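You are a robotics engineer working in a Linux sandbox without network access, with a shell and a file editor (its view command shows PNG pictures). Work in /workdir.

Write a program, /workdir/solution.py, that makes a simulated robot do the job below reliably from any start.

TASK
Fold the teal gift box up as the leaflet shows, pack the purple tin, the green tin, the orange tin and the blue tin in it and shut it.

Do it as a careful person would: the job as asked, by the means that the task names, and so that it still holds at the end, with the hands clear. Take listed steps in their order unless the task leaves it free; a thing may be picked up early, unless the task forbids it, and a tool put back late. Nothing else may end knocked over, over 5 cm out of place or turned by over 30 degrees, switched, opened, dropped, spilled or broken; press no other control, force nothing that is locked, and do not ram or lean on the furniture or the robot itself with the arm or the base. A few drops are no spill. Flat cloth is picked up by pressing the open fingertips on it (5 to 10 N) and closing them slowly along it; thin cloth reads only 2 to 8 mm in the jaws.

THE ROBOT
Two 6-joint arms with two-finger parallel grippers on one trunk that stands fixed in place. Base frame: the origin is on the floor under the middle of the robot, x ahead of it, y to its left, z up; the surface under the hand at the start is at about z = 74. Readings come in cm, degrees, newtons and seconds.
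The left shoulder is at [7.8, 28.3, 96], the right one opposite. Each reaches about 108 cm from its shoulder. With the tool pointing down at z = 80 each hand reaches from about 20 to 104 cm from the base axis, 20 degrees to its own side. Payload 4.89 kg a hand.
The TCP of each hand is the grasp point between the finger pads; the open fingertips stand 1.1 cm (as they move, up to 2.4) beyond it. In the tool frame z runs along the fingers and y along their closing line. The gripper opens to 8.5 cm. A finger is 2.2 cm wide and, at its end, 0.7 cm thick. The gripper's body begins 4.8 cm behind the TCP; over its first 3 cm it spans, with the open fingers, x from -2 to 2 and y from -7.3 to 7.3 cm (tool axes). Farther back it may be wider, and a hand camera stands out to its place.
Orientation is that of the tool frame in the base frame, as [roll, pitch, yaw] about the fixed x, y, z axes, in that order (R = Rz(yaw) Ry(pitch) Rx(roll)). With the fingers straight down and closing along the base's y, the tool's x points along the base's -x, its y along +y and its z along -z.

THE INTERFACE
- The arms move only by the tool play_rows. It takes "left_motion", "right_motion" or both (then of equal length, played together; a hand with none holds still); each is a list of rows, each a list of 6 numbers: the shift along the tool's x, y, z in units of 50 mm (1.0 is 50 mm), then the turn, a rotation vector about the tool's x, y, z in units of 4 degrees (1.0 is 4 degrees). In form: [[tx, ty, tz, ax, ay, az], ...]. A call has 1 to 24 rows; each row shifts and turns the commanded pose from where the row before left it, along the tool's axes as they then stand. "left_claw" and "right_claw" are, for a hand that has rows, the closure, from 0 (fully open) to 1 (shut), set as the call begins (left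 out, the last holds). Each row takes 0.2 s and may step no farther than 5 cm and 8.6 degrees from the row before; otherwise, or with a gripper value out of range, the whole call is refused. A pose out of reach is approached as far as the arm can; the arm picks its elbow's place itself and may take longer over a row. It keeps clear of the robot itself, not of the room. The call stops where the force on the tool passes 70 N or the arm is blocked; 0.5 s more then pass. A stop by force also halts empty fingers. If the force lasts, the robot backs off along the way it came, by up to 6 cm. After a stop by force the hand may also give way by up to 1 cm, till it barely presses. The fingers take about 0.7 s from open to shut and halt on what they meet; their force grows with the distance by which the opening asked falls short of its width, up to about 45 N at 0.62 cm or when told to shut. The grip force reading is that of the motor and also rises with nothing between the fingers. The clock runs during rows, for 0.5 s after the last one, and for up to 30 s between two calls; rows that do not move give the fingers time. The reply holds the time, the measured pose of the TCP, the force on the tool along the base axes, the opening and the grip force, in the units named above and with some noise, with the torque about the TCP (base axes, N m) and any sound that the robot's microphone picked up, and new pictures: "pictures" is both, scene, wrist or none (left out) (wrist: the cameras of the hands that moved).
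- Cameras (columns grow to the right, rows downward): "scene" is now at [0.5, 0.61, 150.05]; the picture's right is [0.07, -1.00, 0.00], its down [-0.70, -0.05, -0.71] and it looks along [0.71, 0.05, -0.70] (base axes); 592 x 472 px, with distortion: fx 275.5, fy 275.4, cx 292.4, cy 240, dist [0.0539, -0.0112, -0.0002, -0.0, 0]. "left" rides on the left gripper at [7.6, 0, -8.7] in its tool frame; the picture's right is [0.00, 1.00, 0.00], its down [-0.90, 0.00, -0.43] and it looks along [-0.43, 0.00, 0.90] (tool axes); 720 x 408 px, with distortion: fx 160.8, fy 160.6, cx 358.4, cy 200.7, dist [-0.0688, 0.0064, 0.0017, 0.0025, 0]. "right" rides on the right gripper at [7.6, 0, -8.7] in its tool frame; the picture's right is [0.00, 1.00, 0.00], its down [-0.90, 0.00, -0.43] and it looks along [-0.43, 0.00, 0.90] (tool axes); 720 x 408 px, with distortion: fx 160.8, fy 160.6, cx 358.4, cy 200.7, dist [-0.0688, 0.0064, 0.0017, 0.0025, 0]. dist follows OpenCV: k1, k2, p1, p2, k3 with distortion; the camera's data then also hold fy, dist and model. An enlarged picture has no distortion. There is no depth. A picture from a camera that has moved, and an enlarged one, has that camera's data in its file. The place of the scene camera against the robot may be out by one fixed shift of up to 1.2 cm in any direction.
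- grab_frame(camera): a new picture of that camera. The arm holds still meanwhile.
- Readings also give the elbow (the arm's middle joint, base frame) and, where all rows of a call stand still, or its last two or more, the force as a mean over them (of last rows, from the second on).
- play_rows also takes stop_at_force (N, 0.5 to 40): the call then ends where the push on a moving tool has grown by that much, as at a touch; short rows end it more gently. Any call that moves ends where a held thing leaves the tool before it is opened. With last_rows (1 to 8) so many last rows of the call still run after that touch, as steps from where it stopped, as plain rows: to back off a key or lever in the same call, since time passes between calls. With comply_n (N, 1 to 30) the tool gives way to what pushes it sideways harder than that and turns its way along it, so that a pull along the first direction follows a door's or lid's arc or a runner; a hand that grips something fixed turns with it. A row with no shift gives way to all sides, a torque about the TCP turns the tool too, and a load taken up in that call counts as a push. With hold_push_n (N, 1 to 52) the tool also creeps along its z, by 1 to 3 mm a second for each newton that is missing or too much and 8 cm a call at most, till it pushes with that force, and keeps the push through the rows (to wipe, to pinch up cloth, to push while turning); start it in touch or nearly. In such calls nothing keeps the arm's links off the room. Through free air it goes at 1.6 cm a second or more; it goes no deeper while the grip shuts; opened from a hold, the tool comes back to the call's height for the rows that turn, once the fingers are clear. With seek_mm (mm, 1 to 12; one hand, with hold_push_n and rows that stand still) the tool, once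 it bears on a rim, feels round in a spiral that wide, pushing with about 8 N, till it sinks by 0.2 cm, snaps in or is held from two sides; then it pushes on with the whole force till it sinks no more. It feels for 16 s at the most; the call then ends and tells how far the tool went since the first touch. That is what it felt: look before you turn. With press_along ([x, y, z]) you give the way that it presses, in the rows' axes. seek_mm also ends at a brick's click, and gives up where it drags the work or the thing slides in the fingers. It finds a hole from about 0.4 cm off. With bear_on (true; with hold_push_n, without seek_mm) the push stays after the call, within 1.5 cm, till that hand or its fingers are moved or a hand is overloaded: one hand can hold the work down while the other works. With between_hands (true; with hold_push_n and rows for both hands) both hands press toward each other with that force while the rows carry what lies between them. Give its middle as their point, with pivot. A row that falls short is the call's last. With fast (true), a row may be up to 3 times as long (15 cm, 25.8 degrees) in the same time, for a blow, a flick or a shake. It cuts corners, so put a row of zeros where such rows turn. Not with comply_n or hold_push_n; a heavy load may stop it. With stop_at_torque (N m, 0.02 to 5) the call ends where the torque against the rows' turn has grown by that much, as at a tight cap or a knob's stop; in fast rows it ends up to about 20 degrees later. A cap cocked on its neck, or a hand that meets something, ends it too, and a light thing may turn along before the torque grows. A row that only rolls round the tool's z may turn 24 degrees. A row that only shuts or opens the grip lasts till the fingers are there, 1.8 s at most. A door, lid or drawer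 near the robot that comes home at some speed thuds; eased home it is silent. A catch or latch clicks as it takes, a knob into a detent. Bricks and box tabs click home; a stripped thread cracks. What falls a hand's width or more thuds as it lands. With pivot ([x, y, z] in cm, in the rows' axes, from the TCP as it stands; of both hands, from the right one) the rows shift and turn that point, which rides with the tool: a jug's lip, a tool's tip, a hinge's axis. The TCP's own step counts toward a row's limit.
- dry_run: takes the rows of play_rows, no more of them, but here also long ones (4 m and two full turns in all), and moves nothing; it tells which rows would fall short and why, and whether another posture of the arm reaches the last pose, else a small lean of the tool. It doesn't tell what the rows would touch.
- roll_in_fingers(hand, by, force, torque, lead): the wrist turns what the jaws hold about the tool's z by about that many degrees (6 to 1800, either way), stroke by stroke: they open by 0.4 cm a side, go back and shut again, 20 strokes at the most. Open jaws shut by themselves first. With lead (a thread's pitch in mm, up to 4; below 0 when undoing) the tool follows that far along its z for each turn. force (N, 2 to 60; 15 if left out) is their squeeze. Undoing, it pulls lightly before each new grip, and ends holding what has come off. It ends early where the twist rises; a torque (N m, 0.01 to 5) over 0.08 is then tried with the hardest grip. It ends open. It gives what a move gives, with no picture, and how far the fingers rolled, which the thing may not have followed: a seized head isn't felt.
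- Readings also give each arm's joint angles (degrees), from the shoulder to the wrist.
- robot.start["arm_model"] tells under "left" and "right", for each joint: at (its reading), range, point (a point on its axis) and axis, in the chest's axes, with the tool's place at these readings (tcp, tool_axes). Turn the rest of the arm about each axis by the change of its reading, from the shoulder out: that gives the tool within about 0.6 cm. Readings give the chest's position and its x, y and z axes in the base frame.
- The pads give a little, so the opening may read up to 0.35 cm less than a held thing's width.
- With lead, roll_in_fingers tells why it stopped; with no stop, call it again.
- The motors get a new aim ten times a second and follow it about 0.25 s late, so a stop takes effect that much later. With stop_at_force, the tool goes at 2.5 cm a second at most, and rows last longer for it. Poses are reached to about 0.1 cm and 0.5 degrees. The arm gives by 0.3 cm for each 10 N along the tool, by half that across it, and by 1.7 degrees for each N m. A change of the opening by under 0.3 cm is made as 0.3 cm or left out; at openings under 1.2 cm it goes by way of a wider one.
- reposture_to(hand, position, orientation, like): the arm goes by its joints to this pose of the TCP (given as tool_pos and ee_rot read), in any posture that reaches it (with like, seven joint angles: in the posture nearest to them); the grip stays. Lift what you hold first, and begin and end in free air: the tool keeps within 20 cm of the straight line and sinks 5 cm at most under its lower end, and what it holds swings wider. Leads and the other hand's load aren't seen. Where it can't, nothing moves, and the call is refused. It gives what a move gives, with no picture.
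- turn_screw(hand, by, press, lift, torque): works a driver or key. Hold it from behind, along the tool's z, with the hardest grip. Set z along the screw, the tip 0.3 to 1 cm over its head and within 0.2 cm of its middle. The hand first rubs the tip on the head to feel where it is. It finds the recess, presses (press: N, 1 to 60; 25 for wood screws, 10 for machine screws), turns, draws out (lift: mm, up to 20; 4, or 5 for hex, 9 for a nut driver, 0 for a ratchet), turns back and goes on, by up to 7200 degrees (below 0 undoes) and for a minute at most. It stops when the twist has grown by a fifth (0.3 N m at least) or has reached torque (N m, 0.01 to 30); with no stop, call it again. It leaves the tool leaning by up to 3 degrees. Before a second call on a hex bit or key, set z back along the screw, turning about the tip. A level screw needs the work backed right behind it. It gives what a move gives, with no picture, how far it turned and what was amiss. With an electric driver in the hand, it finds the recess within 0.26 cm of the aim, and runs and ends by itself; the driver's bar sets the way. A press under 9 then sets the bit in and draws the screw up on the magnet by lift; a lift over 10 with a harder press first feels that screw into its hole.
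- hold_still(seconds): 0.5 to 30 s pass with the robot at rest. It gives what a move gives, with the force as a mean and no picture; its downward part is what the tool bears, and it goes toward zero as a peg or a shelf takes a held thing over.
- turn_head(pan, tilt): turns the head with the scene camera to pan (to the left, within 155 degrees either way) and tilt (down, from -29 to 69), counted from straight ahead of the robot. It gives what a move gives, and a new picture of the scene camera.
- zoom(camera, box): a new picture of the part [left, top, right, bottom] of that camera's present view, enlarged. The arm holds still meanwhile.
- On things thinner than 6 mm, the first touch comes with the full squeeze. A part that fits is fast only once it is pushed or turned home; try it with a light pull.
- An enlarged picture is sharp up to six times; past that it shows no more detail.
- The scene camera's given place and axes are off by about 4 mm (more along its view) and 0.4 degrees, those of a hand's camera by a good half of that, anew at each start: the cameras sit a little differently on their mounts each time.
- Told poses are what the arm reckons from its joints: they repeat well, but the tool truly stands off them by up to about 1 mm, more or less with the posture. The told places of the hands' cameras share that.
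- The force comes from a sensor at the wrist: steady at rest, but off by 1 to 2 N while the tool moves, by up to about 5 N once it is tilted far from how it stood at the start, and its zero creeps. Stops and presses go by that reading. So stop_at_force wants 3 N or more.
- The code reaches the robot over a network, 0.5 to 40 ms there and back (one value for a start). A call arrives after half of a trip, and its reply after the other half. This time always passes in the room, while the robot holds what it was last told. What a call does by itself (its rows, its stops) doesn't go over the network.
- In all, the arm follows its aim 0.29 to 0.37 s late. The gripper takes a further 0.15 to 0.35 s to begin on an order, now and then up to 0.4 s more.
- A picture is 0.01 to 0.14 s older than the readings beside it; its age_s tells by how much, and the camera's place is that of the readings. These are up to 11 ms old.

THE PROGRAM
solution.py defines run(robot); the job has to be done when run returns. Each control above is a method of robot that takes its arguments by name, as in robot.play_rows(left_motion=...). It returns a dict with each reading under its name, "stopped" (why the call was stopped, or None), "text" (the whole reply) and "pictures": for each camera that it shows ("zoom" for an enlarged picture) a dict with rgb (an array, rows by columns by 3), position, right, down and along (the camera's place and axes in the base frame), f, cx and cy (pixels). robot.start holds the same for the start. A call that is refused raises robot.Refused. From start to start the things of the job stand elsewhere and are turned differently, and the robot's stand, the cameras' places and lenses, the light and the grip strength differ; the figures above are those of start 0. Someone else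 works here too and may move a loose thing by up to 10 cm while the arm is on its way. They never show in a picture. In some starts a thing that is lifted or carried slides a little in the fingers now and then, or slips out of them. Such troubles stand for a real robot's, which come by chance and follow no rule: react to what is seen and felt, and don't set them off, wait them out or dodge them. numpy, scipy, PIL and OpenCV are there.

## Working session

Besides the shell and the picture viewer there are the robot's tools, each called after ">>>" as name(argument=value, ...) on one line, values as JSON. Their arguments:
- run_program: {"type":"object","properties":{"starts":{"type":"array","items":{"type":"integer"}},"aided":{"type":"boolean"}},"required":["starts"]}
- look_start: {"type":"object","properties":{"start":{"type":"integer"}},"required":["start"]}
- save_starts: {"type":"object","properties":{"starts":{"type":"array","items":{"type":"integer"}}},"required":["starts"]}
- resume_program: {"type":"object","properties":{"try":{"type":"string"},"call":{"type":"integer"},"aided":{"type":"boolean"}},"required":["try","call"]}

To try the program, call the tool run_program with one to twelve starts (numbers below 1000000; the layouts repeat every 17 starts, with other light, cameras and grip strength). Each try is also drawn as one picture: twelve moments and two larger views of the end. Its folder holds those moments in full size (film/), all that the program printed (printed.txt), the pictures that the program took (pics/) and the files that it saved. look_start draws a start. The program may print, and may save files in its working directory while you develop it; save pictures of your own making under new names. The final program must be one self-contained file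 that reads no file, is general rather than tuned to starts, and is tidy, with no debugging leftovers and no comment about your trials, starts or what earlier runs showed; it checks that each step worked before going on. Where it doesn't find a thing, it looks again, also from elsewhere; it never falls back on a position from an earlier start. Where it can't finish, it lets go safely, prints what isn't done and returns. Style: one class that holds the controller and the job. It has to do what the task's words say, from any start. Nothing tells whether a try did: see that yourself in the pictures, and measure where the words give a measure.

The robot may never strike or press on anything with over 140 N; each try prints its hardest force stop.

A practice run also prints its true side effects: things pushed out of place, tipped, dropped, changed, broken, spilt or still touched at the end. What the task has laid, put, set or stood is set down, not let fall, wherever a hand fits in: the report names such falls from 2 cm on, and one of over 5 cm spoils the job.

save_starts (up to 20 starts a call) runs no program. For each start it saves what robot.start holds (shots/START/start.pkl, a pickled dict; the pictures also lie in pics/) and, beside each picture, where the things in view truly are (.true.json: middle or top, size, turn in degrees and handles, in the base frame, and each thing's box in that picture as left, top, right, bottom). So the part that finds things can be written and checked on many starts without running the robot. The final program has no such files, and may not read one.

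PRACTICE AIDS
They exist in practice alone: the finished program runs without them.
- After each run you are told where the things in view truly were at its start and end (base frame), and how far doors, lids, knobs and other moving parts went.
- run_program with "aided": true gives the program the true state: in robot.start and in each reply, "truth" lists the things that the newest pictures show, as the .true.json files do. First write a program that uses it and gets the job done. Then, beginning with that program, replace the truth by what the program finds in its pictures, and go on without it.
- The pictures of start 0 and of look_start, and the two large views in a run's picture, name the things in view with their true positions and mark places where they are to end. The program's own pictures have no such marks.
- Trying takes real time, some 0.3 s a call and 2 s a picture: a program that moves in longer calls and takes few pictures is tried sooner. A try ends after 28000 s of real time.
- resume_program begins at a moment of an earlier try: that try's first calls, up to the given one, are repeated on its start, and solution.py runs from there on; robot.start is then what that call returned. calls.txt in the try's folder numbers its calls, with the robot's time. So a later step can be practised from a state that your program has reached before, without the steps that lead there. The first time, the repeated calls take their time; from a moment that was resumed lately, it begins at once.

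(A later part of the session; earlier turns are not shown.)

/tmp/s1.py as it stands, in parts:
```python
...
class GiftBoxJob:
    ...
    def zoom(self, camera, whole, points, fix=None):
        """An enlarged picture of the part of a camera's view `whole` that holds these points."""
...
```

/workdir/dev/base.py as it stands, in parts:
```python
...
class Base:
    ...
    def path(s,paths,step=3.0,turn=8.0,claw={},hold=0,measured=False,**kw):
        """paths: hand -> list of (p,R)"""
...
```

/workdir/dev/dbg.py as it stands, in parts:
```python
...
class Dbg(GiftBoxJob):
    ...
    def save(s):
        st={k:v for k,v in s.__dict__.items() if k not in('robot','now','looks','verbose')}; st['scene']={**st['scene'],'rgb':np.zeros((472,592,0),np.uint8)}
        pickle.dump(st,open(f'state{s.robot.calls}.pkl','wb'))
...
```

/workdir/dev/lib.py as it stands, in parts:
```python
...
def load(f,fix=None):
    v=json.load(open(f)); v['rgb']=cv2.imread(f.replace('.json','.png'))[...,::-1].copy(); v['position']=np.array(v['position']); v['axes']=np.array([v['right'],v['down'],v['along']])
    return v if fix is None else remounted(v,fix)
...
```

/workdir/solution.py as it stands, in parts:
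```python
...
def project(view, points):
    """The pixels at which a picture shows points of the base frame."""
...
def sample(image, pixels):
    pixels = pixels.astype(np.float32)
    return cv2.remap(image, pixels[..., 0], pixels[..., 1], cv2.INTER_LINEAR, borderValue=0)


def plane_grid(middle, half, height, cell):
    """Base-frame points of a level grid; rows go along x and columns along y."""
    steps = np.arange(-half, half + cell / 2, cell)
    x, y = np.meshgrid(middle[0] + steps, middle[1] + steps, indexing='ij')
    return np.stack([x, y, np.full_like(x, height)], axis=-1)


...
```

```bash
cd /workdir && sed -n 960,1511p solution.py
```

```text
        self.carried[hand] = place
        if self.holds_tin(hand) and self.shift(hand, 1.5 * UP, carrying=True) and self.holds_tin(hand):
            return True
        self.shift(hand, 0, opening=opening, rest=3)
        return False

    def draw_from_walls(self, hand, place):
        """Drag a tin toward the middle of the tray under a fingertip, into view and clear of the walls."""
        spot = self.to_box(place)
        outward = turned(UP * self.random.normal(0, 10 * self.misses)) @ unit(spot * (1, 1, 0))
        limit = 6.5 if spot[2] < 1 else 9
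        x, y, _ = np.clip(spot + 1.3 * outward, -limit, limit)
        self.travel(hand, self.finger((x, y, 7.5)), 9, opening=0)
        self.touch_down(hand, 6)
        self.shift(hand, self.box_axes() @ (-3.3 * outward - 0.2 * UP), step=0.4, stop_at_force=15)

    def pick_tin(self, colour):
        """Pick a tin up. Gives the hand and the lean that stands the tin most upright, or None if it fails."""
        hand = hand_for(self.tins[colour])
        face = self.examine_tin(hand, colour)
        if face is not None:
            place = self.tins[colour]
            sides, tilt = sides_toward(hand, place), np.degrees(np.arccos(face[2]))
            if 0 < tilt < 180:
                side = level(heading_of(face))
                if side @ (SHOULDERS[hand] - place) < 0:
                    side, tilt = -side, -tilt
                sides = [(side, 0)]
            wanted = np.clip(PACKING_LEAN + tilt, -MOST_LEAN, MOST_LEAN)
            grips = [(side, lean, merit - abs(lean - wanted) / 8 + self.random.normal(0, 2 * max(self.misses - 1, 0)))
                     for side, merit in sides for lean in (-MOST_LEAN, -15, 0, PACKING_LEAN, MOST_LEAN)]
            lean, axes = self.choose_grip(hand, colour, place, grips)
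            self.misses += 1
            if self.grip_tin(hand, place, axes):
                self.misses = 0
                return hand, np.clip(lean - tilt, -MOST_LEAN, MOST_LEAN)
        if self.in_tray(self.tins[colour]):
            self.draw_from_walls(hand, self.tins[colour])
        self.park(hand)
        return None

    def set_tin_down(self, hand, place, axes, leeway=3.0):
        """Lower a held tin until it stands, and let go. False if it is lost, or stands higher than it may."""
        grip = on_tin(place, axes)
        if not (self.go(hand, (grip + (leeway + 1) * UP, axes), carrying=True, rest=1) and self.holds_tin(hand)):
            return False
        if not (self.touch_down(hand, leeway + 2, carrying=True) and self.holds_tin(hand)):
            return False
        if self.tip(hand)[2] > grip[2] + leeway:
            return False
        self.shift(hand, 0, opening=5.6, rest=4)
        self.shift(hand, 6 * UP, step=2)
        return True

    def in_the_way(self, point):
        """Whether a tin there would hinder sliding the blank to its working place, or folding it."""
        way = self.way_to_go()
        return (blank_clearance(self.pose + way, point) < 6.3
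                or min(blank_clearance(self.pose + share * way, point) for share in np.arange(0.2, 1, 0.1)) < 3.5)

    def free_spots(self, hand, colour):
        """Places on the table, out of the way, where a hand can stand a tin; the best come first."""
        goal = self.pose + self.way_to_go()
        spots = [np.array([*goal[:2], self.table]) + self.edge[0] * x + level(goal[2]) * y
                 for x in range(-6, 15, 2) for y in range(-44, 58, 2)]
        spots = [spot for spot in spots if stretch(hand, spot) < EASY_REACH - 3
                 and all(np.linalg.norm(spot - other) > 8.5 for key, other in self.tins.items() if key != colour)
                 and blank_clearance(self.pose, spot) > 6 and blank_clearance(goal, spot) > 7.5
                 and not self.in_the_way(spot)]
        middle = np.array([*goal[:2], self.table]) + 7 * level(goal[2])
        return sorted(spots, key=lambda spot: np.linalg.norm(spot - self.tins[colour])
                      + 2 * abs((spot - middle) @ level(goal[2])))

    def clear_height(self, *ends):
        """How high the fingertips must go for a held tin to pass over the box between two points."""
        outline = self.outline()
        gaps = np.linalg.norm((outline[:, None] - np.linspace(*ends, 30))[..., :2], axis=-1).min(axis=1)
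        return max([4.5, *(outline[gaps < 9, 2] - self.table + 3)])

    def set_aside(self, colour, hand, lean):
        """Stand a held tin on a free spot."""
        spots = self.free_spots(hand, colour)
        while spots and self.holds_tin(hand):
            spot = spots[0]
            grips = [(side, lean, merit) for side, merit in sides_toward(hand, spot)]
            axes = self.choose_grip(hand, colour, spot, grips)[1]
            height = self.clear_height(self.tip(hand), spot)
            if (self.travel(hand, (on_tin(spot, axes) + 4 * UP, axes), height, carrying=True)
                    and self.set_tin_down(hand, spot, axes)):
                self.tins[colour] = spot
                break
            spots = [other for other in spots if np.linalg.norm(other - spot) > 10]
        else:
            if self.holds_tin(hand):
                raise RuntimeError(f'there is no room for the {colour} tin')
        self.park(hand)

    def clear_the_way(self):
        """Set aside the tins that stand too near the blank's path or its working place. Gives their colours."""
        hindering = [colour for colour in TIN_HUES if self.in_the_way(self.look_for_tin(colour))]
        for colour in hindering:
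            held = self.pick_tin(colour)
            if held:
                self.set_aside(colour, *held)
        return hindering

    # ---------------------------------------------------------------- sliding the blank

    def way_to_go(self):
        """From the box's pose to the one at which both hands reach all of it: along the table's edge."""
        inward, offset = self.edge
        y = -7.0 * self.mirror
        goal = [(offset + WORK_DEPTH - inward[1] * y) / inward[0], y, heading_of(self.mirror * np.cross(UP, inward))]
        way = goal - self.pose
        return np.array([*way[:2], wrap(way[2])])

    def sliding_spot(self, places):
        """The first of some places along the blank where a finger has the table under it."""
        for y in places:
            x = np.clip(WORK_DEPTH - self.depth(self.to_base((0, y, 0))), -3, 4)
            if self.depth(self.to_base((x, y, 0))) > 2.5:
                break
        return x, y

    def slide_blank(self, way):
        """Slide the blank some of the way under two fingertips, which go further as they slip on it."""
        start, way = self.pose, way * (1.25, 1.25, 1.4)
        length = np.linalg.norm(way[:2]) + 0.42 * abs(way[2])
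        shares = np.linspace(0, min(1, 12 / length), int(min(length, 12) / 0.7) + 2)
        flat = not any(self.folds.values())
        spots = {self.front_hand: self.sliding_spot((-11, -5) if flat else (-3,)),
                 self.lid_hand: self.sliding_spot((26, 21, 16) if flat else (21, 16))}

        def fingers(shares, z):
            paths = {hand: [] for hand in spots}
            for share in shares:
                self.pose = start + share * way
                for hand, spot in spots.items():
                    paths[hand].append(self.finger((*spot, z)))
            return paths

        pressing = CARD - 6 / ARM_STIFFNESS
        self.move({hand: self.over(hand, path[0], 8) for hand, path in fingers([0], 6).items()}, opening=0)
        if self.move(fingers([0], 1.2), stop_at_force=12):
            self.move(fingers([0], pressing), step=0.6, rest=1)
            with suppress(RuntimeError):
                self.move(fingers(shares[1:], pressing))
        self.park(*HANDS)
        self.look(astray=True)

    def bring_to_work(self, slack):
        """Bring the box within some slack of its working place, with no tin in the way."""
        for _ in range(15):
            way = self.way_to_go()
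            if abs(self.depth(self.to_base((0, 23, 0))) - self.depth(self.pose) - 0.45) < 2.1 * slack:
                way[2] = 0
            there = not way[2] and abs(self.depth(self.pose) - WORK_DEPTH) < slack and np.linalg.norm(way) < 5 * slack
            if there and self.holding_down:
                return
            self.park(*HANDS)
            if self.clear_the_way():
                self.look()
            elif there:
                return
            else:
                self.slide_blank(way)
        raise RuntimeError("the blank doesn't slide to its working place")

    # ---------------------------------------------------------------- folding

    def crack(self, hand, hinge, out, length, push, arc=40):
        """Lever a flat panel off the table by its cut edge. Gives the hinge as felt, or None if it slips off."""
        camera = self.own_end(hand) if out[0] else -X
        down = 7

        def pad(radius, z):
            return self.finger(hinge + out * (radius + PAD_THICKNESS) + UP * (z - CARD / 2), -UP, camera)

        self.travel(hand, pad(length + 0.7, 0.7), 7, opening=0, rest=2)
        free = self.force(hand)
        self.go(hand, pad(length + 0.7, -0.2), step=0.25, rest=2)
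        for tries in range(6):
            force = self.force(hand) - free
            if force @ out > push - 2 and force[2] > down / 2:
                break
            deeper = -UP * np.clip((down - force[2]) / ARM_STIFFNESS, -0.3, 0.4)
            inward = -self.box_axes() @ out * (np.clip((push - force @ out) / 22, -0.3, 0.6) if tries else 1.1)
            tip, axes = self.aimed_tip(hand)
            self.go(hand, (tip + deeper, axes), (tip + deeper + inward, axes), step=0.15, rest=2)
        felt = (self.to_box(self.tip(hand)) - hinge) @ out - PAD_THICKNESS - length + 0.15
        start, axes = self.aimed_tip(hand)
        start[2] = self.tip(hand)[2]
        swing = [slope(out, angle)[0] * (length - 0.1 * min(1, angle / 20)) - out * length
                 for angle in np.linspace(0, arc, 5)]
        self.go(hand, *[(start + self.box_axes() @ by, axes) for by in swing], rest=2)
        if (self.force(hand) - free) @ out > 4:
            return hinge + out * felt
        self.shift(hand, self.box_axes() @ (out * 3 + UP))
        return None

    def get_under(self, hand, hinge, out, length, camera, scoop):
        """Bring the fingers' narrow side under the edge of a panel that stands a little off the table."""
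        def edge_on(radius, z):
            return self.finger(hinge + out * (radius + PAD_HALF_WIDTH) + UP * (z - CARD / 2), -UP, camera)

        if self.tip(hand)[2] > self.table + 6:
            self.travel(hand, edge_on(length + 1, 2.2), 7, opening=0)
        else:
            self.go(hand, (edge_on(length + 1, 2.2)[0], self.aim[hand][1]), edge_on(length + 1, 2.2))
        self.go(hand, *[edge_on(length + more, 0.15) for more in (0.5, -0.3, -0.9)], edge_on(length - scoop, 0.65))

    def fold_over(self, hand, name, at, top, seconds, firm=0, push=21):
        """Lift a panel off the table and bend it so far over that it springs back to where it belongs."""
        _, hinge, out, outline = PANELS[name]
        length = ((np.array(outline) - hinge) @ out).max()
        hinge, out = np.array([*hinge, CARD / 2]) + at * Y, np.array([*out, 0.0])
        free = self.force(hand)
        if self.folds[name] < 12:
            hinge = self.crack(hand, hinge, out, length, push)
            if hinge is None:
                return
        camera = -X if out[0] else self.own_end(hand)

        def holding(angle):
            return self.finger(beside(hinge, out, angle, length), -UP, camera)

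        if name.endswith('side'):
            hinge = hinge - 2 * Y
        self.get_under(hand, hinge, out, length, camera, 1.0)
        self.go(hand, *map(holding, np.linspace(45, top, 9)), rest=2)
        while firm and top < 160 and np.linalg.norm(self.force(hand) - free) < firm:
            top += 4
            self.go(hand, holding(top), rest=2)
        felt = np.linalg.norm(self.force(hand) - free) > 2
        self.folds[name] = top * (0.57 if seconds else 0.5) if felt else 15.0
        if seconds:
            self.wait(seconds)
        self.go(hand, *map(holding, np.linspace(top, 55, 6)))
        self.shift(hand, self.box_axes() @ (out * 0.5 + UP * 4))

    def fold_ear(self, hand, name, top, lean):
        """Sweep an ear round its upright hinge, with the fingertips low and leading."""
        side, _, out, outline = PANELS[name]
        outward, onward = np.sign(outline[0][0]) * X, np.array([*out, 0.0])
        hinge = outward * (8.1 + 1.2 * cos(self.folds[side]) / sin(self.folds[side])) + onward * 8.4 + UP * 1.2

        def behind_ear(angle, gap=0.0, up=0.0):
            along, behind = onward * cos(angle) - outward * sin(angle), outward * cos(angle) + onward * sin(angle)
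            axes = tool_axes(leaning(behind, lean), -X)
            half = PAD_HALF_WIDTH * abs(behind @ axes[:, 0]) + 1.25 * abs(behind @ axes[:, 1])
            return self.finger(hinge + along * 4 + behind * (half + CARD / 2 + gap) + UP * up, axes[:, 2])

        self.travel(hand, behind_ear(-5, 1.2), 7, opening=0)
        self.go(hand, *map(behind_ear, np.linspace(-5, top, 15)), rest=2)
        self.wait(3)
        self.go(hand, *map(behind_ear, np.linspace(top, 65, 7)), behind_ear(65, up=5))
        self.folds[name] = top * 0.55

    def fold_until(self, hand, name, least, fold, *arguments, **options):
        """Make a fold, and again for as long as a look shows that it stands at less than it should."""
        tries = 0
        while self.folds[name] < least:
            if tries == 4:
                raise RuntimeError(f"the {name} doesn't stay folded")
            tries += 1
            with suppress(RuntimeError):
                fold(hand, name, *arguments, **options)
            self.stand_by(hand)
            self.look(name)

    def on_inner_wall(self, wall, bend, overlap):
        """The fingers' pose behind the inner wall, for the front wall's angle and the bend above it."""
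        top = np.array([0, -8.65, CARD / 2]) + 4.35 * slope(-Y, wall)[0] + 0.6 * slope(-Y, wall + 0.6 * bend)[0]
        return self.finger(beside(top, -Y, wall + bend, 4.2, overlap), -UP, -Y)

    def raise_front(self, inward):
        """Lift the front wall by the inner wall's edge, curl that over the ears and press the wall's top flat."""
        hand = self.front_hand
        if self.folds['wall top'] + self.folds['inner wall'] < 12:
            if self.crack(hand, np.array([0, -13.0, CARD / 2]), -Y, 4.8, 19, arc=42) is None:
                return False
        self.get_under(hand, np.array([0, -8.5, CARD / 2]), -Y, 9.15, -Y, 1.15)
        steps = ((5, 42, 2), (15, 42, 2.3), (30, 40, 2.3), (45, 35, 2.3), (60, 28, 2.2),
                 (75, 20, 2), (88, 15, 1.8), (90, 30, 1.6), (90, 50, 1.4), (90, 70, 1.3))
        self.go(hand, *[self.on_inner_wall(*step) for step in steps], step=0.8, rest=2)
        pressing = [self.finger((0, y + inward, z), -UP, -Y) for y, z in ((-8.1, 5.7), (-8.62, 5.1), (-8.68, 2.9))]
        self.go(hand, *pressing, step=0.3, rest=2)
        self.wait(3)
        flat = self.tip(hand)[2] < self.table + WALL_HEIGHT + 0.2
        self.shift(hand, 9 * UP, step=1.5)
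        return flat

    def roll_inner_wall(self):
        """Catch the front wall with one pad, and with the other turn the inner wall down and in at its very foot."""
        hand = self.front_hand

        def outer_pad(opening, lean, y, z, back=0):
            along = leaning(-Y, lean)
            return self.finger(np.array([0, y, z]) + slope(Y, lean)[0] * opening / 2 - along * back, along)

        arc = [np.array([-8.65, CARD / 2]) + 3.4 * np.array([-cos(angle), sin(angle)]) for angle in range(14, 80, 13)]
        self.travel(hand, outer_pad(7.5, 45, *arc[0], back=7), 11, opening=7.5)
        self.go(hand, *[outer_pad(7.5, 45, *point) for point in arc], step=1, rest=1)
        steps = ((5.8, 45, -9.2, 3.5), (4.2, 45, -9.1, 3.5), (4.2, 20, -9.1, 3.5), (4.2, 0, -9.0, 3.2),
                 (3.8, 0, -8.95, 2.5), (3.4, 0, -8.9, 2.0), (3.0, 0, -8.9, 1.5), (3.0, 0, -8.9, 0.45),
                 (2.3, 0, -8.9, 0.45), (1.6, 0, -8.9, 0.5), (0.3, 0, -8.5, 0.6))
        for opening, lean, y, z in steps:
            self.go(hand, outer_pad(opening, lean, y, z), opening=opening, step=0.4, turn=5, rest=3)
            if np.linalg.norm(self.force(hand)) > 30:
                break
        flat = self.now[f'{hand}_width'] < 1.15
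        self.shift(hand, 0, opening=4.5, rest=3)
        self.shift(hand, 8 * UP)
        return flat

    def press_tabs_home(self):
        hand = self.front_hand
        for x in (0, -4.5, 4.5):
            self.travel(hand, self.finger((x, -8.35, 5.4)), 7, opening=0, rest=3)
            self.go(hand, self.finger((x, -8.35, 3.0)), step=0.3, rest=4)
            self.go(hand, self.finger((x, -8.35, 6)), step=1)
            if self.clicks >= 2:
                return

    def fold_front(self):
        """Raise the front wall and roll the inner wall in over the ears, until both tabs have clicked."""
        guesses = [{'front wall': wall, 'wall top': min(0.6 * bend, 90), 'inner wall': bend - min(0.6 * bend, 90)}
                   for wall in np.arange(0, 91, 10.0) for bend in np.arange(0, 181, 15.0)]
        for _ in range(5):
            if self.clicks >= 2:
                return
            with suppress(RuntimeError):
                bend = self.folds['wall top'] + self.folds['inner wall']
                raised = bend > 55 or self.raise_front(0.3 if self.folds['front wall'] > 30 else 0)
                if bend > 160 or raised and self.roll_inner_wall():
                    self.press_tabs_home()
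            self.stand_by(self.front_hand)
            if self.clicks >= 2:
                self.folds.update({name: 90.0 for name in PANELS
                                   if name in guesses[0] or name.endswith(('side', 'front ear'))})
            self.look(guesses=guesses if self.clicks < 2 else ())
        if self.clicks < 2:
            raise RuntimeError("the inner wall's tabs don't click home")

    def fold_tray(self):
        """The leaflet's steps 2 to 5: the sides, the front ears, the front wall and the inner wall."""
        self.bring_to_work(0.55 if self.folds['near side'] < 12 else 1.5)
        self.stand_by(self.front_hand)
        self.hold_down(self.lid_hand, 0, 5.4, 48)
        for word in ('far', 'near'):
            self.fold_until(self.front_hand, f'{word} side', 72, self.fold_over, -0.5, 140, 8, firm=10.5, push=19)
        for word in ('far', 'near'):
            self.fold_until(self.front_hand, f'{word} front ear', 65, self.fold_ear, 165, 13)
        self.fold_front()

    def fold_back_ears(self):
        self.bring_to_work(1.5)
        self.stand_by(self.lid_hand)
        self.hold_down(self.front_hand, 0, -1.9, 25)
        for word in ('near', 'far'):
            self.fold_until(self.lid_hand, f'{word} back ear', 70, self.fold_ear, 155, 7)

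    def crease_lid(self):
        """Crease the lid's wings and flap while the table still backs them. The flap is left springy."""
        self.bring_to_work(1.5)
        self.stand_by(self.lid_hand)
        self.hold_down(self.front_hand, 0, 17.5, 48, lean=30)
        for word in ('far', 'near'):
            self.fold_until(self.lid_hand, f'{word} wing', 87, self.fold_over, 23, 167, 8)
        self.fold_until(self.lid_hand, 'flap', 35, self.fold_over, 0, 100, 0)

    def swing_lid_up(self, hand, name):
        """Pinch the near wing and swing the back wall upright, with the lid on it."""
        up_wing = slope(-X, self.folds['near wing'])[0]
        back = Y * cos(45) + up_wing * sin(45)
        rest = self.folds[name]

        def pinch(angle, away=0):
            swing = turned(X * angle)
            tip = swing @ (np.array([-7.75, 13.85, 0]) + up_wing * 1.5 + back * away) + (0, 8.65, CARD / 2)
            return self.finger(tip, swing @ -back, swing @ Y)

        self.travel(hand, pinch(rest, 7), 7, opening=3.4)
        if not self.go(hand, pinch(rest), rest=2, stop_at_force=12):
            return
        self.go(hand, pinch(rest), opening=0, rest=4)
        with suppress(RuntimeError):
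            if self.now[f'{hand}_width'] > CARD / 2:
                self.go(hand, *map(pinch, np.linspace(rest, 92, 12)), rest=5)
        self.go(hand, *map(pinch, (74, 66, 58, 50, 42)))
        self.go(hand, pinch(42), opening=3.4, rest=3)
        self.go(hand, pinch(42, 7))
        self.folds[name] = 31.0

    def fold_back_wall(self):
        self.stand_by(self.lid_hand)
        self.hold_down(self.front_hand, 2, -8.35, 10, lean=45, z=WALL_HEIGHT)
        self.fold_until(self.lid_hand, 'back wall', 18, self.swing_lid_up)

    # ---------------------------------------------------------------- packing and shutting

    def pack_tin(self, colour, hand, lean):
        """Carry a held tin to a free slot, over the open lid if it comes from that end, and stand it there."""
        def rating(slot):
            room = min([np.linalg.norm(self.to_box(self.tins[other])[:2] - slot) for other in self.packed] + [5.3])
            return 20 * room + slot[1] * self.own_end(hand)[1] + slot[0] / 2

        x, y = max(SLOTS, key=rating)
        side = unit([-1, -np.sign(x * y), 0])
        place, axes = self.finger((x, y, CARD), leaning(side, lean), side)
        above = on_tin(place, axes) + 5.5 * UP, axes
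        start = self.to_box(self.tip(hand))
        if start[1] > 8:
            height = self.outline()[:, 2].max() - self.table + 3
            path = self.over(hand, (self.to_base((0, np.clip(start[1], 12, 23), height)), axes), height)
            path += [(self.to_base((x, 10, 7.5)), axes), above]
        else:
            path = self.over(hand, above, 6.4)
        path.append((on_tin(place, axes) + 2.7 * UP, axes))
        if self.go(hand, *path, carrying=True, step=3) and self.set_tin_down(hand, place, axes, 1.7):
            self.tins[colour] = place
            self.packed.add(colour)
        elif self.holds_tin(hand):
            raise RuntimeError(f'the {colour} tin finds nothing to stand on')
        self.park(hand)

    def pack_tins(self):
        """Pack the tins one after the other, until a look shows them all in the tray, clear of its walls."""
        self.park(*HANDS)
        for _ in range(16):
            strays = self.look_in_tray()
            left = [colour for colour in TIN_HUES if colour not in self.packed]
            if not left:
                return
            if strays:
                colour = min(left, key=lambda colour: len(self.not_at[colour]))
                self.tins[colour] = strays[0]
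            else:
                colour = left[0]
                self.look_for_tin(colour)
            held = self.pick_tin(colour)
            if held:
                (self.pack_tin if held[1] == PACKING_LEAN and not strays else self.set_aside)(colour, *held)
        raise RuntimeError("the tins can't all be packed")

    def on_front_wall(self, lean, sink):
        """A pose of shut fingers on the front wall's top, from which they can tip upright to overhang it."""
        along, under = slope(Y, lean - 90)
        return self.finger(np.array([2, -8.785, WALL_HEIGHT - sink]) - 0.45 * under, along, -Y)

    def behind_lid(self, wall, lid, length, lean, gap=0.0):
        """The fingers' pose with a corner behind the lid, some length from its hinge, at these two folds."""
        along, behind = slope(Y, wall + lid)
        half = slope(Y, -lean)[0] * PAD_HALF_WIDTH
        hinge = np.array([-2, 8.65, CARD / 2]) + 4.35 * slope(Y, wall)[0]
        touch = hinge + along * length + behind * (CARD / 2 + gap)
        return self.finger(touch + half * np.sign(half @ behind), leaning(Y, lean), Y)

    def swing_lid_shut(self):
        """Swing the lid over from behind, while the other hand's finger turns the flap in behind the front wall."""
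        hand, guide = self.lid_hand, self.front_hand
        wall, lid = self.folds['back wall'], self.folds['lid']

        def on_lid(*angles):
            return [self.behind_lid(90, angle, 9.8 + 0.015 * angle, 35) for angle in angles]

        height = self.outline()[:, 2].max() - self.table + 3
        if wall + lid < 60:
            self.travel(hand, self.behind_lid(wall, lid, 19, 45, 1.5), height, opening=0)
            steps = [(wall, lid, 14.8, 45, 1), ((wall + 55) / 2, lid, 14.8, 45), (55, lid, 14.3, 45),
                     (63, lid, 12, 43), (70, lid, 10, 40), (80, lid, 9.3, 35), (90, lid, 9.5, 35)]
        else:
            self.travel(hand, self.behind_lid(wall, lid, 12, 35, 5), height, opening=0)
            steps = [(wall, lid, 9, 35, 1)] + [(angle, lid, 9, 35) for angle in np.linspace(wall, 90, 5)]
        self.go(hand, *[self.behind_lid(*step) for step in steps], step=2.5, rest=2)
        self.go(hand, *on_lid(*np.linspace(min(lid + 10, 68), 68, 8)), step=2.5, rest=2)
        self.go(guide, *[self.on_front_wall(lean, 0.8) for lean in (28, 21, 14, 7, 0)], rest=2)
        self.go(hand, *on_lid(73, 78, 83), step=0.3, rest=2)
        self.go(guide, *[self.on_front_wall(lean, 0.8) for lean in (7, 14, 21, 28)], self.on_front_wall(35, -7))
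        self.go(hand, *on_lid(87, 90, 93, 95), step=0.3, rest=4, stop_at_force=14)
        self.go(hand, *on_lid(88, 50))
        self.folds.update({'back wall': 87.0, 'lid': 94.0, 'flap': 88.0})

    def shut_lid(self):
        """Shut the lid on the packed tins, and see that it stays down with the hands clear."""
        guesses = [{'back wall': wall, 'lid': lid, 'flap': 88.0 if wall + lid > 162 else self.folds['flap']}
                   for wall in np.arange(7, 88, 8.0) for lid in np.arange(1, 99, 3.0) if -55 < lid - wall < 15]
        for _ in range(5):
            self.look(guesses=guesses)
            if self.folds['back wall'] + self.folds['lid'] > 176:
                return
            if self.folds['back wall'] < 18:
                self.fold_back_wall()
                self.park(*HANDS)
            self.descend(self.front_hand, self.on_front_wall(35, -0.5), 9, 0)
            self.go(self.front_hand, self.on_front_wall(35, 0.7), step=0.6, rest=2)
            self.look()
            if np.linalg.norm(self.on_front_wall(35, 0.3)[0] - self.tip(self.front_hand)) < 1:
                self.swing_lid_shut()
            self.park(*HANDS)
            self.wait(5)
        raise RuntimeError("the lid doesn't stay shut")

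    # ---------------------------------------------------------------- the whole job

    def let_go(self):
        """Put back a tin that is held, take the fingers off the box and park both hands."""
        for hand in HANDS:
            with suppress(RuntimeError, self.robot.Refused):
                self.release(hand)
                if self.holds_tin(hand):
                    place, axes = self.carried[hand], self.aim[hand][1]
                    self.travel(hand, (on_tin(place, axes) + 4 * UP, axes), self.clear_height(self.tip(hand), place))
                    self.set_tin_down(hand, place, axes)
                elif self.now[f'{hand}_width'] > self.opening[hand] + CARD / 2:
                    self.shift(hand, 0, opening=self.now[f'{hand}_width'] + 2, rest=3)
                self.shift(hand, -6 * self.aim[hand][1][:, 2])
        with suppress(RuntimeError, self.robot.Refused):
            self.park(*HANDS)

    def attempt(self, step):
        """Take a step. Where it fails, let go, look at the box afresh and take the step again."""
        for failures in range(4):
            try:
                if failures and step != self.survey:
                    self.look()
                step()
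                return True
            except (RuntimeError, ValueError, self.robot.Refused) as trouble:
                print(f'{step.__name__}: {trouble}')
                self.let_go()
        return False

    def run(self):
        steps = {
            'finding the blank': self.survey,
            'folding the sides and the front': self.fold_tray,
            'folding the back ears': self.fold_back_ears,
            "creasing the lid's wings and flap": self.crease_lid,
            'raising the back wall': self.fold_back_wall,
            'packing the tins': self.pack_tins,
            'shutting the lid': self.shut_lid,
        }
        for done, step in enumerate(steps.values()):
            if not self.attempt(step):
                print(f"Not done: {', '.join(list(steps)[done:])}.")
                return
        print('The box is folded, packed and shut.')


def run(robot):
    GiftBoxJob(robot).run()
```

```bash
cd /workdir && head -c 1500 runs/097_start308/calls.txt; echo; ls runs/097_start308/pics | grep -v json | tr '\n' ' ' | head -c 3000; echo; cat dev/m.py
```

```text
1 3.5 s play_rows
2 4.6 s turn_head
3 4.9 s zoom
4 9.9 s play_rows
5 12.9 s play_rows
6 14.4 s play_rows
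7 18.7 s play_rows
8 18.7 s grab_frame
9 21.2 s play_rows
10 21.2 s grab_frame
11 24.3 s play_rows
12 28.4 s play_rows
13 28.4 s grab_frame
14 31.5 s play_rows
15 36.0 s play_rows
16 36.0 s zoom
17 36.6 s grab_frame
18 36.7 s zoom
19 36.7 s zoom
20 36.8 s zoom
21 36.8 s zoom
22 36.8 s zoom
23 36.9 s zoom
24 40.4 s play_rows
25 40.4 s grab_frame
26 40.4 s zoom
27 42.9 s play_rows
28 42.9 s grab_frame
29 42.9 s zoom
30 46.3 s play_rows
31 49.0 s play_rows
32 51.9 s play_rows
33 52.8 s play_rows
34 55.0 s play_rows
35 56.1 s play_rows
36 61.2 s play_rows
37 62.9 s play_rows
38 64.2 s play_rows
39 67.7 s play_rows
40 71.3 s play_rows
41 71.4 s grab_frame
42 71.4 s zoom
43 73.9 s play_rows
44 73.9 s grab_frame
45 73.9 s zoom
46 77.3 s play_rows
47 80.0 s play_rows
48 82.9 s play_rows
49 83.8 s play_rows
50 86.2 s play_rows
51 87.3 s play_rows
52 92.5 s play_rows
53 94.2 s play_rows
54 95.5 s play_rows
55 99.8 s play_rows
56 99.8 s zoom
57 99.9 s zoom
58 99.9 s zoom
59 100.0 s zoom
60 100.0 s zoom
61 104.3 s play_rows
62 106.9 s play_rows
63 108.4 s play_rows
64 112.7 s play_rows
65 117.4 s play_rows
66 117.4 s zoom
67 117.5 s zoom
68 117.6 s zoom
69 117.6 s zoom
70 117.7 s zoom
71 117.7 s zoom
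72 121.8 s play_rows
73 124.4 s play_rows
74 125.9 s play_rows
75 129.8 s play_rows
76 134.5 s play_rows
77 134.5 s zoom
78 134.6 s zoom
79 134.7 s zoom
80 134.7 s zoom
81 134.8 s zoom
82
000_left.png 000_right.png 000_scene.png 002_scene.png 003_zoom.png 010_right.png 012_right.png 016_right.png 020_zoom.png 021_scene.png 022_zoom.png 023_zoom.png 024_zoom.png 025_zoom.png 026_zoom.png 027_zoom.png 029_left.png 030_zoom.png 033_left.png 034_zoom.png 050_left.png 051_zoom.png 054_left.png 055_zoom.png 070_zoom.png 071_zoom.png 072_zoom.png 073_zoom.png 074_zoom.png 082_zoom.png 083_zoom.png 084_zoom.png 085_zoom.png 086_zoom.png 087_zoom.png 095_zoom.png 096_zoom.png 097_zoom.png 098_zoom.png 099_zoom.png 100_zoom.png 108_zoom.png 109_zoom.png 110_zoom.png 111_zoom.png 112_zoom.png 113_zoom.png 119_zoom.png 136_zoom.png 154_zoom.png 161_zoom.png 168_zoom.png 204_zoom.png 212_zoom.png 219_zoom.png 226_zoom.png 233_zoom.png 249_zoom.png 263_zoom.png 276_zoom.png 284_zoom.png 295_zoom.png 298_zoom.png 299_zoom.png 301_right.png 302_zoom.png 304_right.png 305_zoom.png 317_zoom.png 318_zoom.png 319_zoom.png 321_right.png 322_zoom.png 324_right.png 325_zoom.png 337_zoom.png 338_zoom.png 340_right.png 341_zoom.png 343_right.png 344_zoom.png 356_zoom.png 357_zoom.png 359_left.png 360_zoom.png 362_left.png 363_zoom.png 376_zoom.png 377_zoom.png 379_right.png 380_zoom.png 382_right.png 383_zoom.png 395_zoom.png 396_zoom.png 397_zoom.png 398_zoom.png 399_zoom.png 401_left.png 402_zoom.png 404_left.png 405_zoom.png 418_zoom.png 419_zoom.png 423_zoom.png 435_zoom.png 
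#!/usr/bin/env python3
"""montage: m.py out cols scale files..."""
import sys
from PIL import Image, ImageDraw
out,cols,sc=sys.argv[1],int(sys.argv[2]),float(sys.argv[3]); fs=sys.argv[4:]
ims=[Image.open(f).convert('RGB') for f in fs]
ims=[i.resize((int(i.width*sc),int(i.height*sc)),Image.LANCZOS) for i in ims]
w=max(i.width for i in ims);h=max(i.height for i in ims)
W=Image.new('RGB',(w*cols,h*((len(ims)+cols-1)//cols)))
for k,(i,f) in enumerate(zip(ims,fs)):
    W.paste(i,((k%cols)*w,(k//cols)*h)); ImageDraw.Draw(W).text(((k%cols)*w+3,(k//cols)*h+3),f.split('/')[-1],fill=(255,255,0))
W.save(out)
```

```bash
cd /workdir/runs/097_start308/pics && python3 - <<'E'
import sys, json, numpy as np, cv2, glob
sys.path.insert(0,'/workdir')
import solution as S
from PIL import Image, ImageDraw
ims=[]
names=['108','119','204','233','295','298','317','337','356','376','395','418','419','423','435']
for n in names:
    j=json.load(open(f'{n}_zoom.json'))
    v=dict(j); v['position']=np.array(j['position'],float); v['axes']=np.array([j['right'],j['down'],j['along']],float)
    rgb=np.array(Image.open(f'{n}_zoom.png').convert('RGB'))
    g=S.plane_grid((72,2),34,74.3,0.25)
    im=S.sample(rgb,S.project(v,g))[::-1,::-1].copy()
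    im=Image.fromarray(im); d=ImageDraw.Draw(im); d.text((3,3),n,fill=(255,255,0))
    def px(x,y): return ((2+34-y)/0.25,(72+34-x)/0.25)
    a=px(71.4,-7); d.line([a[0]-5,a[1],a[0]+5,a[1]],fill=(255,0,0)); d.line([a[0],a[1]-5,a[0],a[1]+5],fill=(255,0,0))
    ims.append(im)
w,h=ims[0].size
W=Image.new('RGB',(w*5,h*3))
for k,i in enumerate(ims): W.paste(i,((k%5)*w,(k//5)*h))
W.save('/workdir/pics/a.png')
E
```

```text
(no output)
```

View /workdir/pics/a.png

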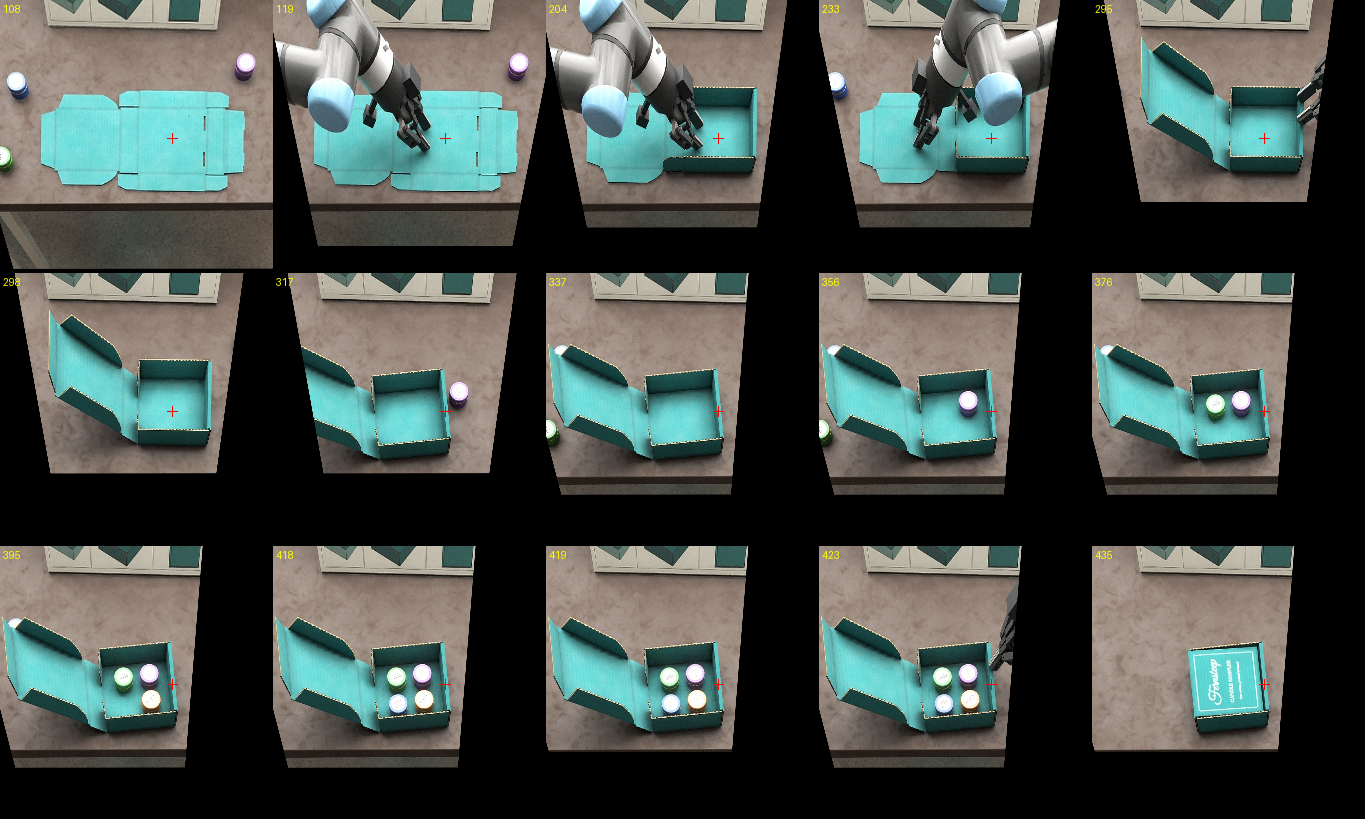

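```bash
cd /workdir && grep -n "" runs/097_start308/calls.txt | sed -n 255,300p | cut -d: -f2; cat dev/r.py | head -30; cat dev/dbg.py | head -80; cat dev/mk.sh
```

```text
255 555.2 s play_rows
256 555.3 s zoom
257 555.4 s zoom
258 559.5 s play_rows
259 559.5 s grab_frame
260 559.5 s zoom
261 562.0 s play_rows
262 562.1 s grab_frame
263 562.1 s zoom
264 565.9 s play_rows
265 568.5 s play_rows
266 571.4 s play_rows
267 573.3 s play_rows
268 576.8 s play_rows
269 577.9 s play_rows
270 580.4 s play_rows
271 582.1 s play_rows
272 583.4 s play_rows
273 587.9 s play_rows
274 587.9 s zoom
275 588.1 s zoom
276 588.1 s zoom
277 592.3 s play_rows
278 592.4 s grab_frame
279 592.4 s zoom
280 594.9 s play_rows
281 594.9 s grab_frame
282 594.9 s zoom
283 600.1 s play_rows
284 602.8 s play_rows
285 605.5 s play_rows
286 606.4 s play_rows
287 610.8 s play_rows
288 611.9 s play_rows
289 616.9 s play_rows
290 618.6 s play_rows
291 619.9 s play_rows
292 623.6 s play_rows
293 623.6 s zoom
294 623.7 s zoom
295 626.8 s play_rows
296 626.8 s grab_frame
297 626.8 s zoom
298 629.3 s play_rows
299 629.3 s grab_frame
300 629.4 s zoom
def raise_front(self):
    hand = self.front_hand
    if self.crack(hand, np.array([0, -13.0, CARD / 2]), -Y, 4.8, 19, arc=42) is None:
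        return False
    self.get_under(hand, np.array([0, -8.5, CARD / 2]), -Y, 9.15, -Y, 1.15)
    steps = ((5, 42, 2), (15, 42, 2.3), (30, 40, 2.3), (45, 35, 2.3), (60, 28, 2.2),
             (75, 20, 2), (88, 15, 1.8), (90, 30, 1.6), (90, 50, 1.4), (90, 70, 1.3))
    self.go(hand, *[self.on_inner_wall(*step) for step in steps], step=0.8, rest=2)
    def show(): self.robot.grab_frame(camera='scene'); self.log(self.to_box(self.tip(hand))[1:],self.force(hand).round(),self.ta())
    show()
    for y, z in PATH:
        self.go(hand, self.finger((0, y, z), -UP, -Y), step=0.3, rest=1); show()
    self.wait(3); show()
    self.shift(hand, 9 * UP, step=1.5); show()
def run(robot):
    def f(b):
        raise_front(b)
        if ROLL:
            pl=b.play
            def play(**a): return pl(**a,pictures='scene' if b.to_box(b.tip(b.front_hand))[1]>-13 else 'none')
            b.play=play
            b.verbose=('roll_inner_wall',); r=b.roll_inner_wall(); b.log('rolled',r,b.ta(True))
    guarded(robot,f,STATE)


import pickle, time, traceback, sys
np.set_printoptions(precision=2, floatmode='fixed', suppress=True, linewidth=250)
SHORT={'near side':'nS','far side':'fS','near front ear':'nFe','far front ear':'fFe','front wall':'FW','wall top':'WT','inner wall':'IW','near back ear':'nBe','far back ear':'fBe','near wing':'nW','far wing':'fW','flap':'fl','back wall':'BW','lid':'lid'}
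LOG=open('log.txt','w')
def say(*a): print(*a,file=LOG,flush=True)
class Spy:
    def __init__(s,robot):
        s.r=robot; s.truth={}; s.fresh=set(); s.calls=0; s.start=robot.start; s.Refused=robot.Refused; s.take(robot.start)
    def take(s,r):
        s.fresh=set()
        for t in r.get('truth',[]) or []:
            k=t['name'].replace('teal gift box ',''); s.truth[k]=t; s.fresh.add(k)
        return r
    def __getattr__(s,k):
        def call(**a):
            s.calls+=1; r=s.take(getattr(s.r,k)(**a))
            if r.get('stopped') and 'as much as' not in r['stopped']: say('   STOP',s.calls,r['stopped'][11:62])
            if 'heard' in r['text']: say('   ',re.findall('heard.*',r['text']))
            if 'out of reach' in r['text']: say('   ',re.findall('.*out of reach.*',r['text']))
            return r
        return call
class Dbg(GiftBoxJob):
    verbose=()
    def __init__(s,robot):
        super().__init__(Spy(robot)); s.looks=[]
    def tf(s):
        T=s.robot.truth; out={}
        for k in SHORT:
            n=k.replace('near','left' if s.mirror>0 else 'right').replace('far','right' if s.mirror>0 else 'left').replace(' wing',' lid wing').replace('flap','lid flap')
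            if n in T: out[k]=T[n]['now']
        return out
    def tp(s):
        t=s.robot.truth.get('teal gift box'); return None if t is None else np.array([*t['centre'][:2],t['yaw']+90])
    last={}
    def ta(s,every=False):
        T=s.tf(); out=' '.join(f"{SHORT[k]}{v:.0f}" for k,v in T.items() if (abs(v)>1.5 if every else abs(v-s.last.get(k,0))>1.5))
        Dbg.last={k:(v if abs(v-s.last.get(k,0))>1.5 else s.last.get(k,0)) for k,v in T.items()}; return out
    def log(s,*a): say(f"[{s.robot.calls} {s.now['clock']:.0f}s]",*a)
    def save(s):
        st={k:v for k,v in s.__dict__.items() if k not in('robot','now','looks','verbose')}; st['scene']={**st['scene'],'rgb':np.zeros((472,592,0),np.uint8)}
        pickle.dump(st,open(f'state{s.robot.calls}.pkl','wb'))
    def look(s,*u,**kw):
        before=(s.pose.copy(),dict(s.folds)); v=super().look(*u,**kw); T=s.tf(); tp=s.tp()
        s.looks.append(dict(view=v,before=before,unsure=u,pose=s.pose,folds=dict(s.folds),tf=T,tp=tp,table=s.table,mirror=s.mirror,call=s.robot.calls))
        s.save()
        s.log('look',s.pose if tp is None else f"{s.pose} err{wrap(s.pose-tp)}",f"s{edge_support(v,s.placed()):.2f}",' '.join(f"{SHORT[k]}{s.folds[k]:.0f}"+(f"/{T[k]:.0f}" if k in T else '') for k in SHORT if k in u or k in (kw.get('guesses') or [{}])[0] or abs(s.folds[k]-T.get(k,s.folds[k]))>9))
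        return v
    def move(s,paths,**k):
        r=super().move(paths,**k)
        f=sys._getframe(1); names=[]
        while f: names.append(f.f_code.co_name); f=f.f_back
        hit=[n for n in names if n in s.verbose]
        if hit and k.get('rest'):
            for h in paths: s.log(h[0],'tip',s.to_box(s.tip(h)),'F',s.force(h),f"w{s.now[h+'_width']:.2f}",s.ta())
        return r
    def step(s,name,*a,**k):
        r=getattr(s,name)(*a,**k); s.save(); s.log('<<',name); return r
    def attempt(s,step):
        r=super().attempt(step); s.save(); s.log('<<',step.__name__,r); return r
    def let_go(s):
        e=sys.exc_info(); s.log('TROUBLE',[f'{t.name}:{t.lineno}' for t in traceback.extract_tb(e[2])][1:],repr(e[1])[:150]); super().let_go()
    def end(s):
        pickle.dump(s.looks,open('looks.pkl','wb')); s.log('end',s.ta(True)); print(s.ta(True))
def guarded(robot,f,state=None):
    b=Dbg(robot)
    if state: b.__dict__.update(state); b.robot.calls=CALL0
    try: f(b)
    except Exception: print('FAILED',[f'{t.name}:{t.lineno}' for t in traceback.extract_tb(sys.exc_info()[2])][2:],repr(sys.exc_info()[1]))
    b.end()
def _pick(s,c):
    r=GiftBoxJob.pick_tin(s,c); s.log('pick',c,s.tins[c][:2],r,r and s.now[r[0]+'_width']); return r
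Dbg.pick_tin=_pick
def _crack(s,*a,**k):
    r=GiftBoxJob.crack(s,*a,**k); s.log('crack','FAIL' if r is None else f"felt {(r-a[1])@a[2]:.2f}",'F',s.force(a[0])); return r
Dbg.crack=_crack
def _wait(s,t):
    GiftBoxJob.wait(s,t); h=[h for h in HANDS if h not in s.holding_down][0]
    if s.verbose: s.log('held',t,'F',s.force(h),s.ta())
#!/bin/bash
cd /workdir/dev; cat "$@" > /workdir/solution.py; python3 -m py_compile /workdir/solution.py
```

```bash
cd /workdir && cat > solution.py <<'E'
def run(robot):
    print(robot.start['text'][:900])
    r = robot.zoom(camera='scene', box=[220, 180, 420, 340])
    robot.grab_frame(camera='right')
    for t in r.get('truth', []):
        if t['name'] in ('teal gift box', 'purple tin'):
            print(t['name'], t['centre'], t.get('yaw'))
E
```

```text
(no output)
```

>>> resume_program(try="097_start308", call=267, aided=true)

```text
start 308: the program ran to its end; ended at 573 s after 2 calls; force stops 0; side effects: wj tin purple is still touched; picture: runs/098_start308/film.png
truly, at the start (base frame, cm): teal gift box middle [74.0, -7.3, 74.1], turned -22.0 degrees; purple tin middle [88.2, -24.9, 75.1], turned -138.0 degrees; teal gift box inside top [74.0, -7.1, 74.3], turned -22.0 degrees; green tin middle [65.0, 29.0, 75.1], turned 8.0 degrees; orange tin middle [77.4, -37.9, 75.1], turned -88.0 degrees; blue tin middle [74.0, 30.8, 75.1], turned 146.0 degrees; teal gift box left lid wing middle [73.4, 16.1, 74.1], turned to 0.0 degrees (shut 90.0, open 0.0); teal gift box inner wall middle [68.0, -21.9, 74.1], turned to 0.0 degrees (shut 90.0, open 0.0); teal gift box left back ear middle [68.5, 6.6, 74.1], turned to 0.0 degrees (shut 90.0, open 0.0); teal gift box lid flap middle [85.6, 21.4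, 74.1], turned to 0.0 degrees (shut 90.0, open 0.0); teal gift box lid middle [81.9, 12.3, 74.1], turned to 0.0 degrees (shut 90.0, open 0.0); teal gift box wall top middle [68.9, -19.6, 74.1], turned to 0.0 degrees (shut 90.0, open 0.0); teal gift box right front ear middle [79.3, -21.4, 74.1], turned to -0.0 degrees (shut 90.0, open 0.0); teal gift box front wall middle [69.9, -17.3, 74.1], turned to -0.0 degrees (shut 90.0, open 0.0); teal gift box back wall middle [78.0, 2.8, 74.1], turned to -0.0 degrees (shut 90.0, open 0.0); teal gift box left front ear middle [60.3, -13.6, 74.1], turned to -0.0 degrees (shut 90.0, open 0.0)
truly, at the end (base frame, cm): teal gift box middle [71.6, -7.1, 74.1], turned -1.0 degrees; purple tin middle [88.2, -25.2, 75.1], turned -135.0 degrees; teal gift box inside top [71.6, -6.9, 74.3], turned -1.0 degrees; green tin middle [65.8, 35.0, 75.1], turned 13.0 degrees; orange tin middle [77.4, -37.9, 75.1], turned -88.0 degrees; blue tin middle [83.9, 31.2, 75.1], turned 163.0 degrees; teal gift box right front ear middle [76.9, -15.5, 76.3], turned to 89.5 degrees (shut 90.0, open 0.0); teal gift box front wall middle [71.4, -15.8, 76.3], turned to 89.3 degrees (shut 90.0, open 0.0); teal gift box wall top middle [71.4, -15.4, 78.5], turned to 90.2 degrees (shut 90.0, open 0.0); teal gift box inner wall middle [71.4, -15.0, 76.3], turned to 88.9 degrees (shut 90.0, open 0.0); teal gift box right side middle [79.8, -7.2, 76.3], turned to 89.2 degrees (shut 90.0, open 0.0); teal gift box left front ear middle [66.0, -15.3, 76.3], turned to 89.5 degrees (shut 90.0, open 0.0); teal gift box right back ear middle [77.5, 1.3, 76.3], turned to 85.0 degrees (shut 90.0, open 0.0); teal gift box left side middle [63.4, -6.9, 76.3], turned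 to 89.2 degrees (shut 90.0, open 0.0); teal gift box back wall middle [71.8, 3.4, 75.4], turned to 34.1 degrees (shut 90.0, open 0.0); leaflet middle [108.6, 2.5, 87.3], turned -92.0 degrees
truly, parts that move: teal gift box left lid wing turns from 90 (shut) to 0 (open) degrees: 0 at the start, -0.1 to 160 on the way, 93.8 at the end; teal gift box inner wall turns from 90 (shut) to 0 (open) degrees: 0 at the start, 0 to 107.7 on the way, 88.9 at the end; teal gift box left back ear turns from 90 (shut) to 0 (open) degrees: 0 at the start, -13.3 to 149.8 on the way, 85.9 at the end; teal gift box lid flap turns from 90 (shut) to 0 (open) degrees: 0 at the start, 0 to 95.9 on the way, 48.5 at the end; teal gift box lid turns from 90 (shut) to 0 (open) degrees: 0 at the start, -0.5 to 5.9 on the way, -0.2 at the end; teal gift box wall top turns from 90 (shut) to 0 (open) degrees: 0 at the start, 0 to 97.4 on the way, 90.2 at the end; teal gift box right front ear turns from 90 (shut) to 0 (open) degrees: -0 at the start, -10.3 to 160.2 on the way, 89.5 at the end; teal gift box front wall turns from 90 (shut) to 0 (open) degrees: -0 at the start, -0.2 to 93.4 on the way, 89.3 at the end
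clock: 573.3
left_tool_pos: [41.99, 58.04, 104.2]
left_ee_rot: [179.9, 0.1, 180.0]
left_ft_force: [-0.1, -0.5, 0.2]
left_torque: [0.09, -0.02, 0.0]
left_width: 3.39
left_finger_force: 0.0
left_joint angles: [-43.9, -15.4, 0.0, 118.0, 102.8, 90.0, -43.9]
left_elbow: [-1.58, 33.7, 136.99]
right_tool_pos: [87.81, -25.28, 78.37]
right_ee_rot: [-179.9, 15.1, -168.6]
right_ft_force: [1.3, -0.3, -1.1]
right_torque: [0.01, 0.19, -0.01]
right_width: 4.49
right_finger_force: 18.5
right_joint angles: [1.6, 53.3, 0.0, 71.2, 139.4, 87.5, -9.5]
right_elbow: [40.08, -40.39, 121.42]
right joints allow a turn about the tool's z of: [180.0, -160.0]
chest position: [0.0, -0.0, 95.98]
chest axes: [[1.0, 0.0, 0.0], [0.0, 1.0, 0.0], [0.0, 0.0, 1.0]]
head pan, tilt: [0.0, 45.1]
teal gift box [71.6, -7.1, 74.1] -1.0
purple tin [88.2, -25.2, 75.1] -135.0
```

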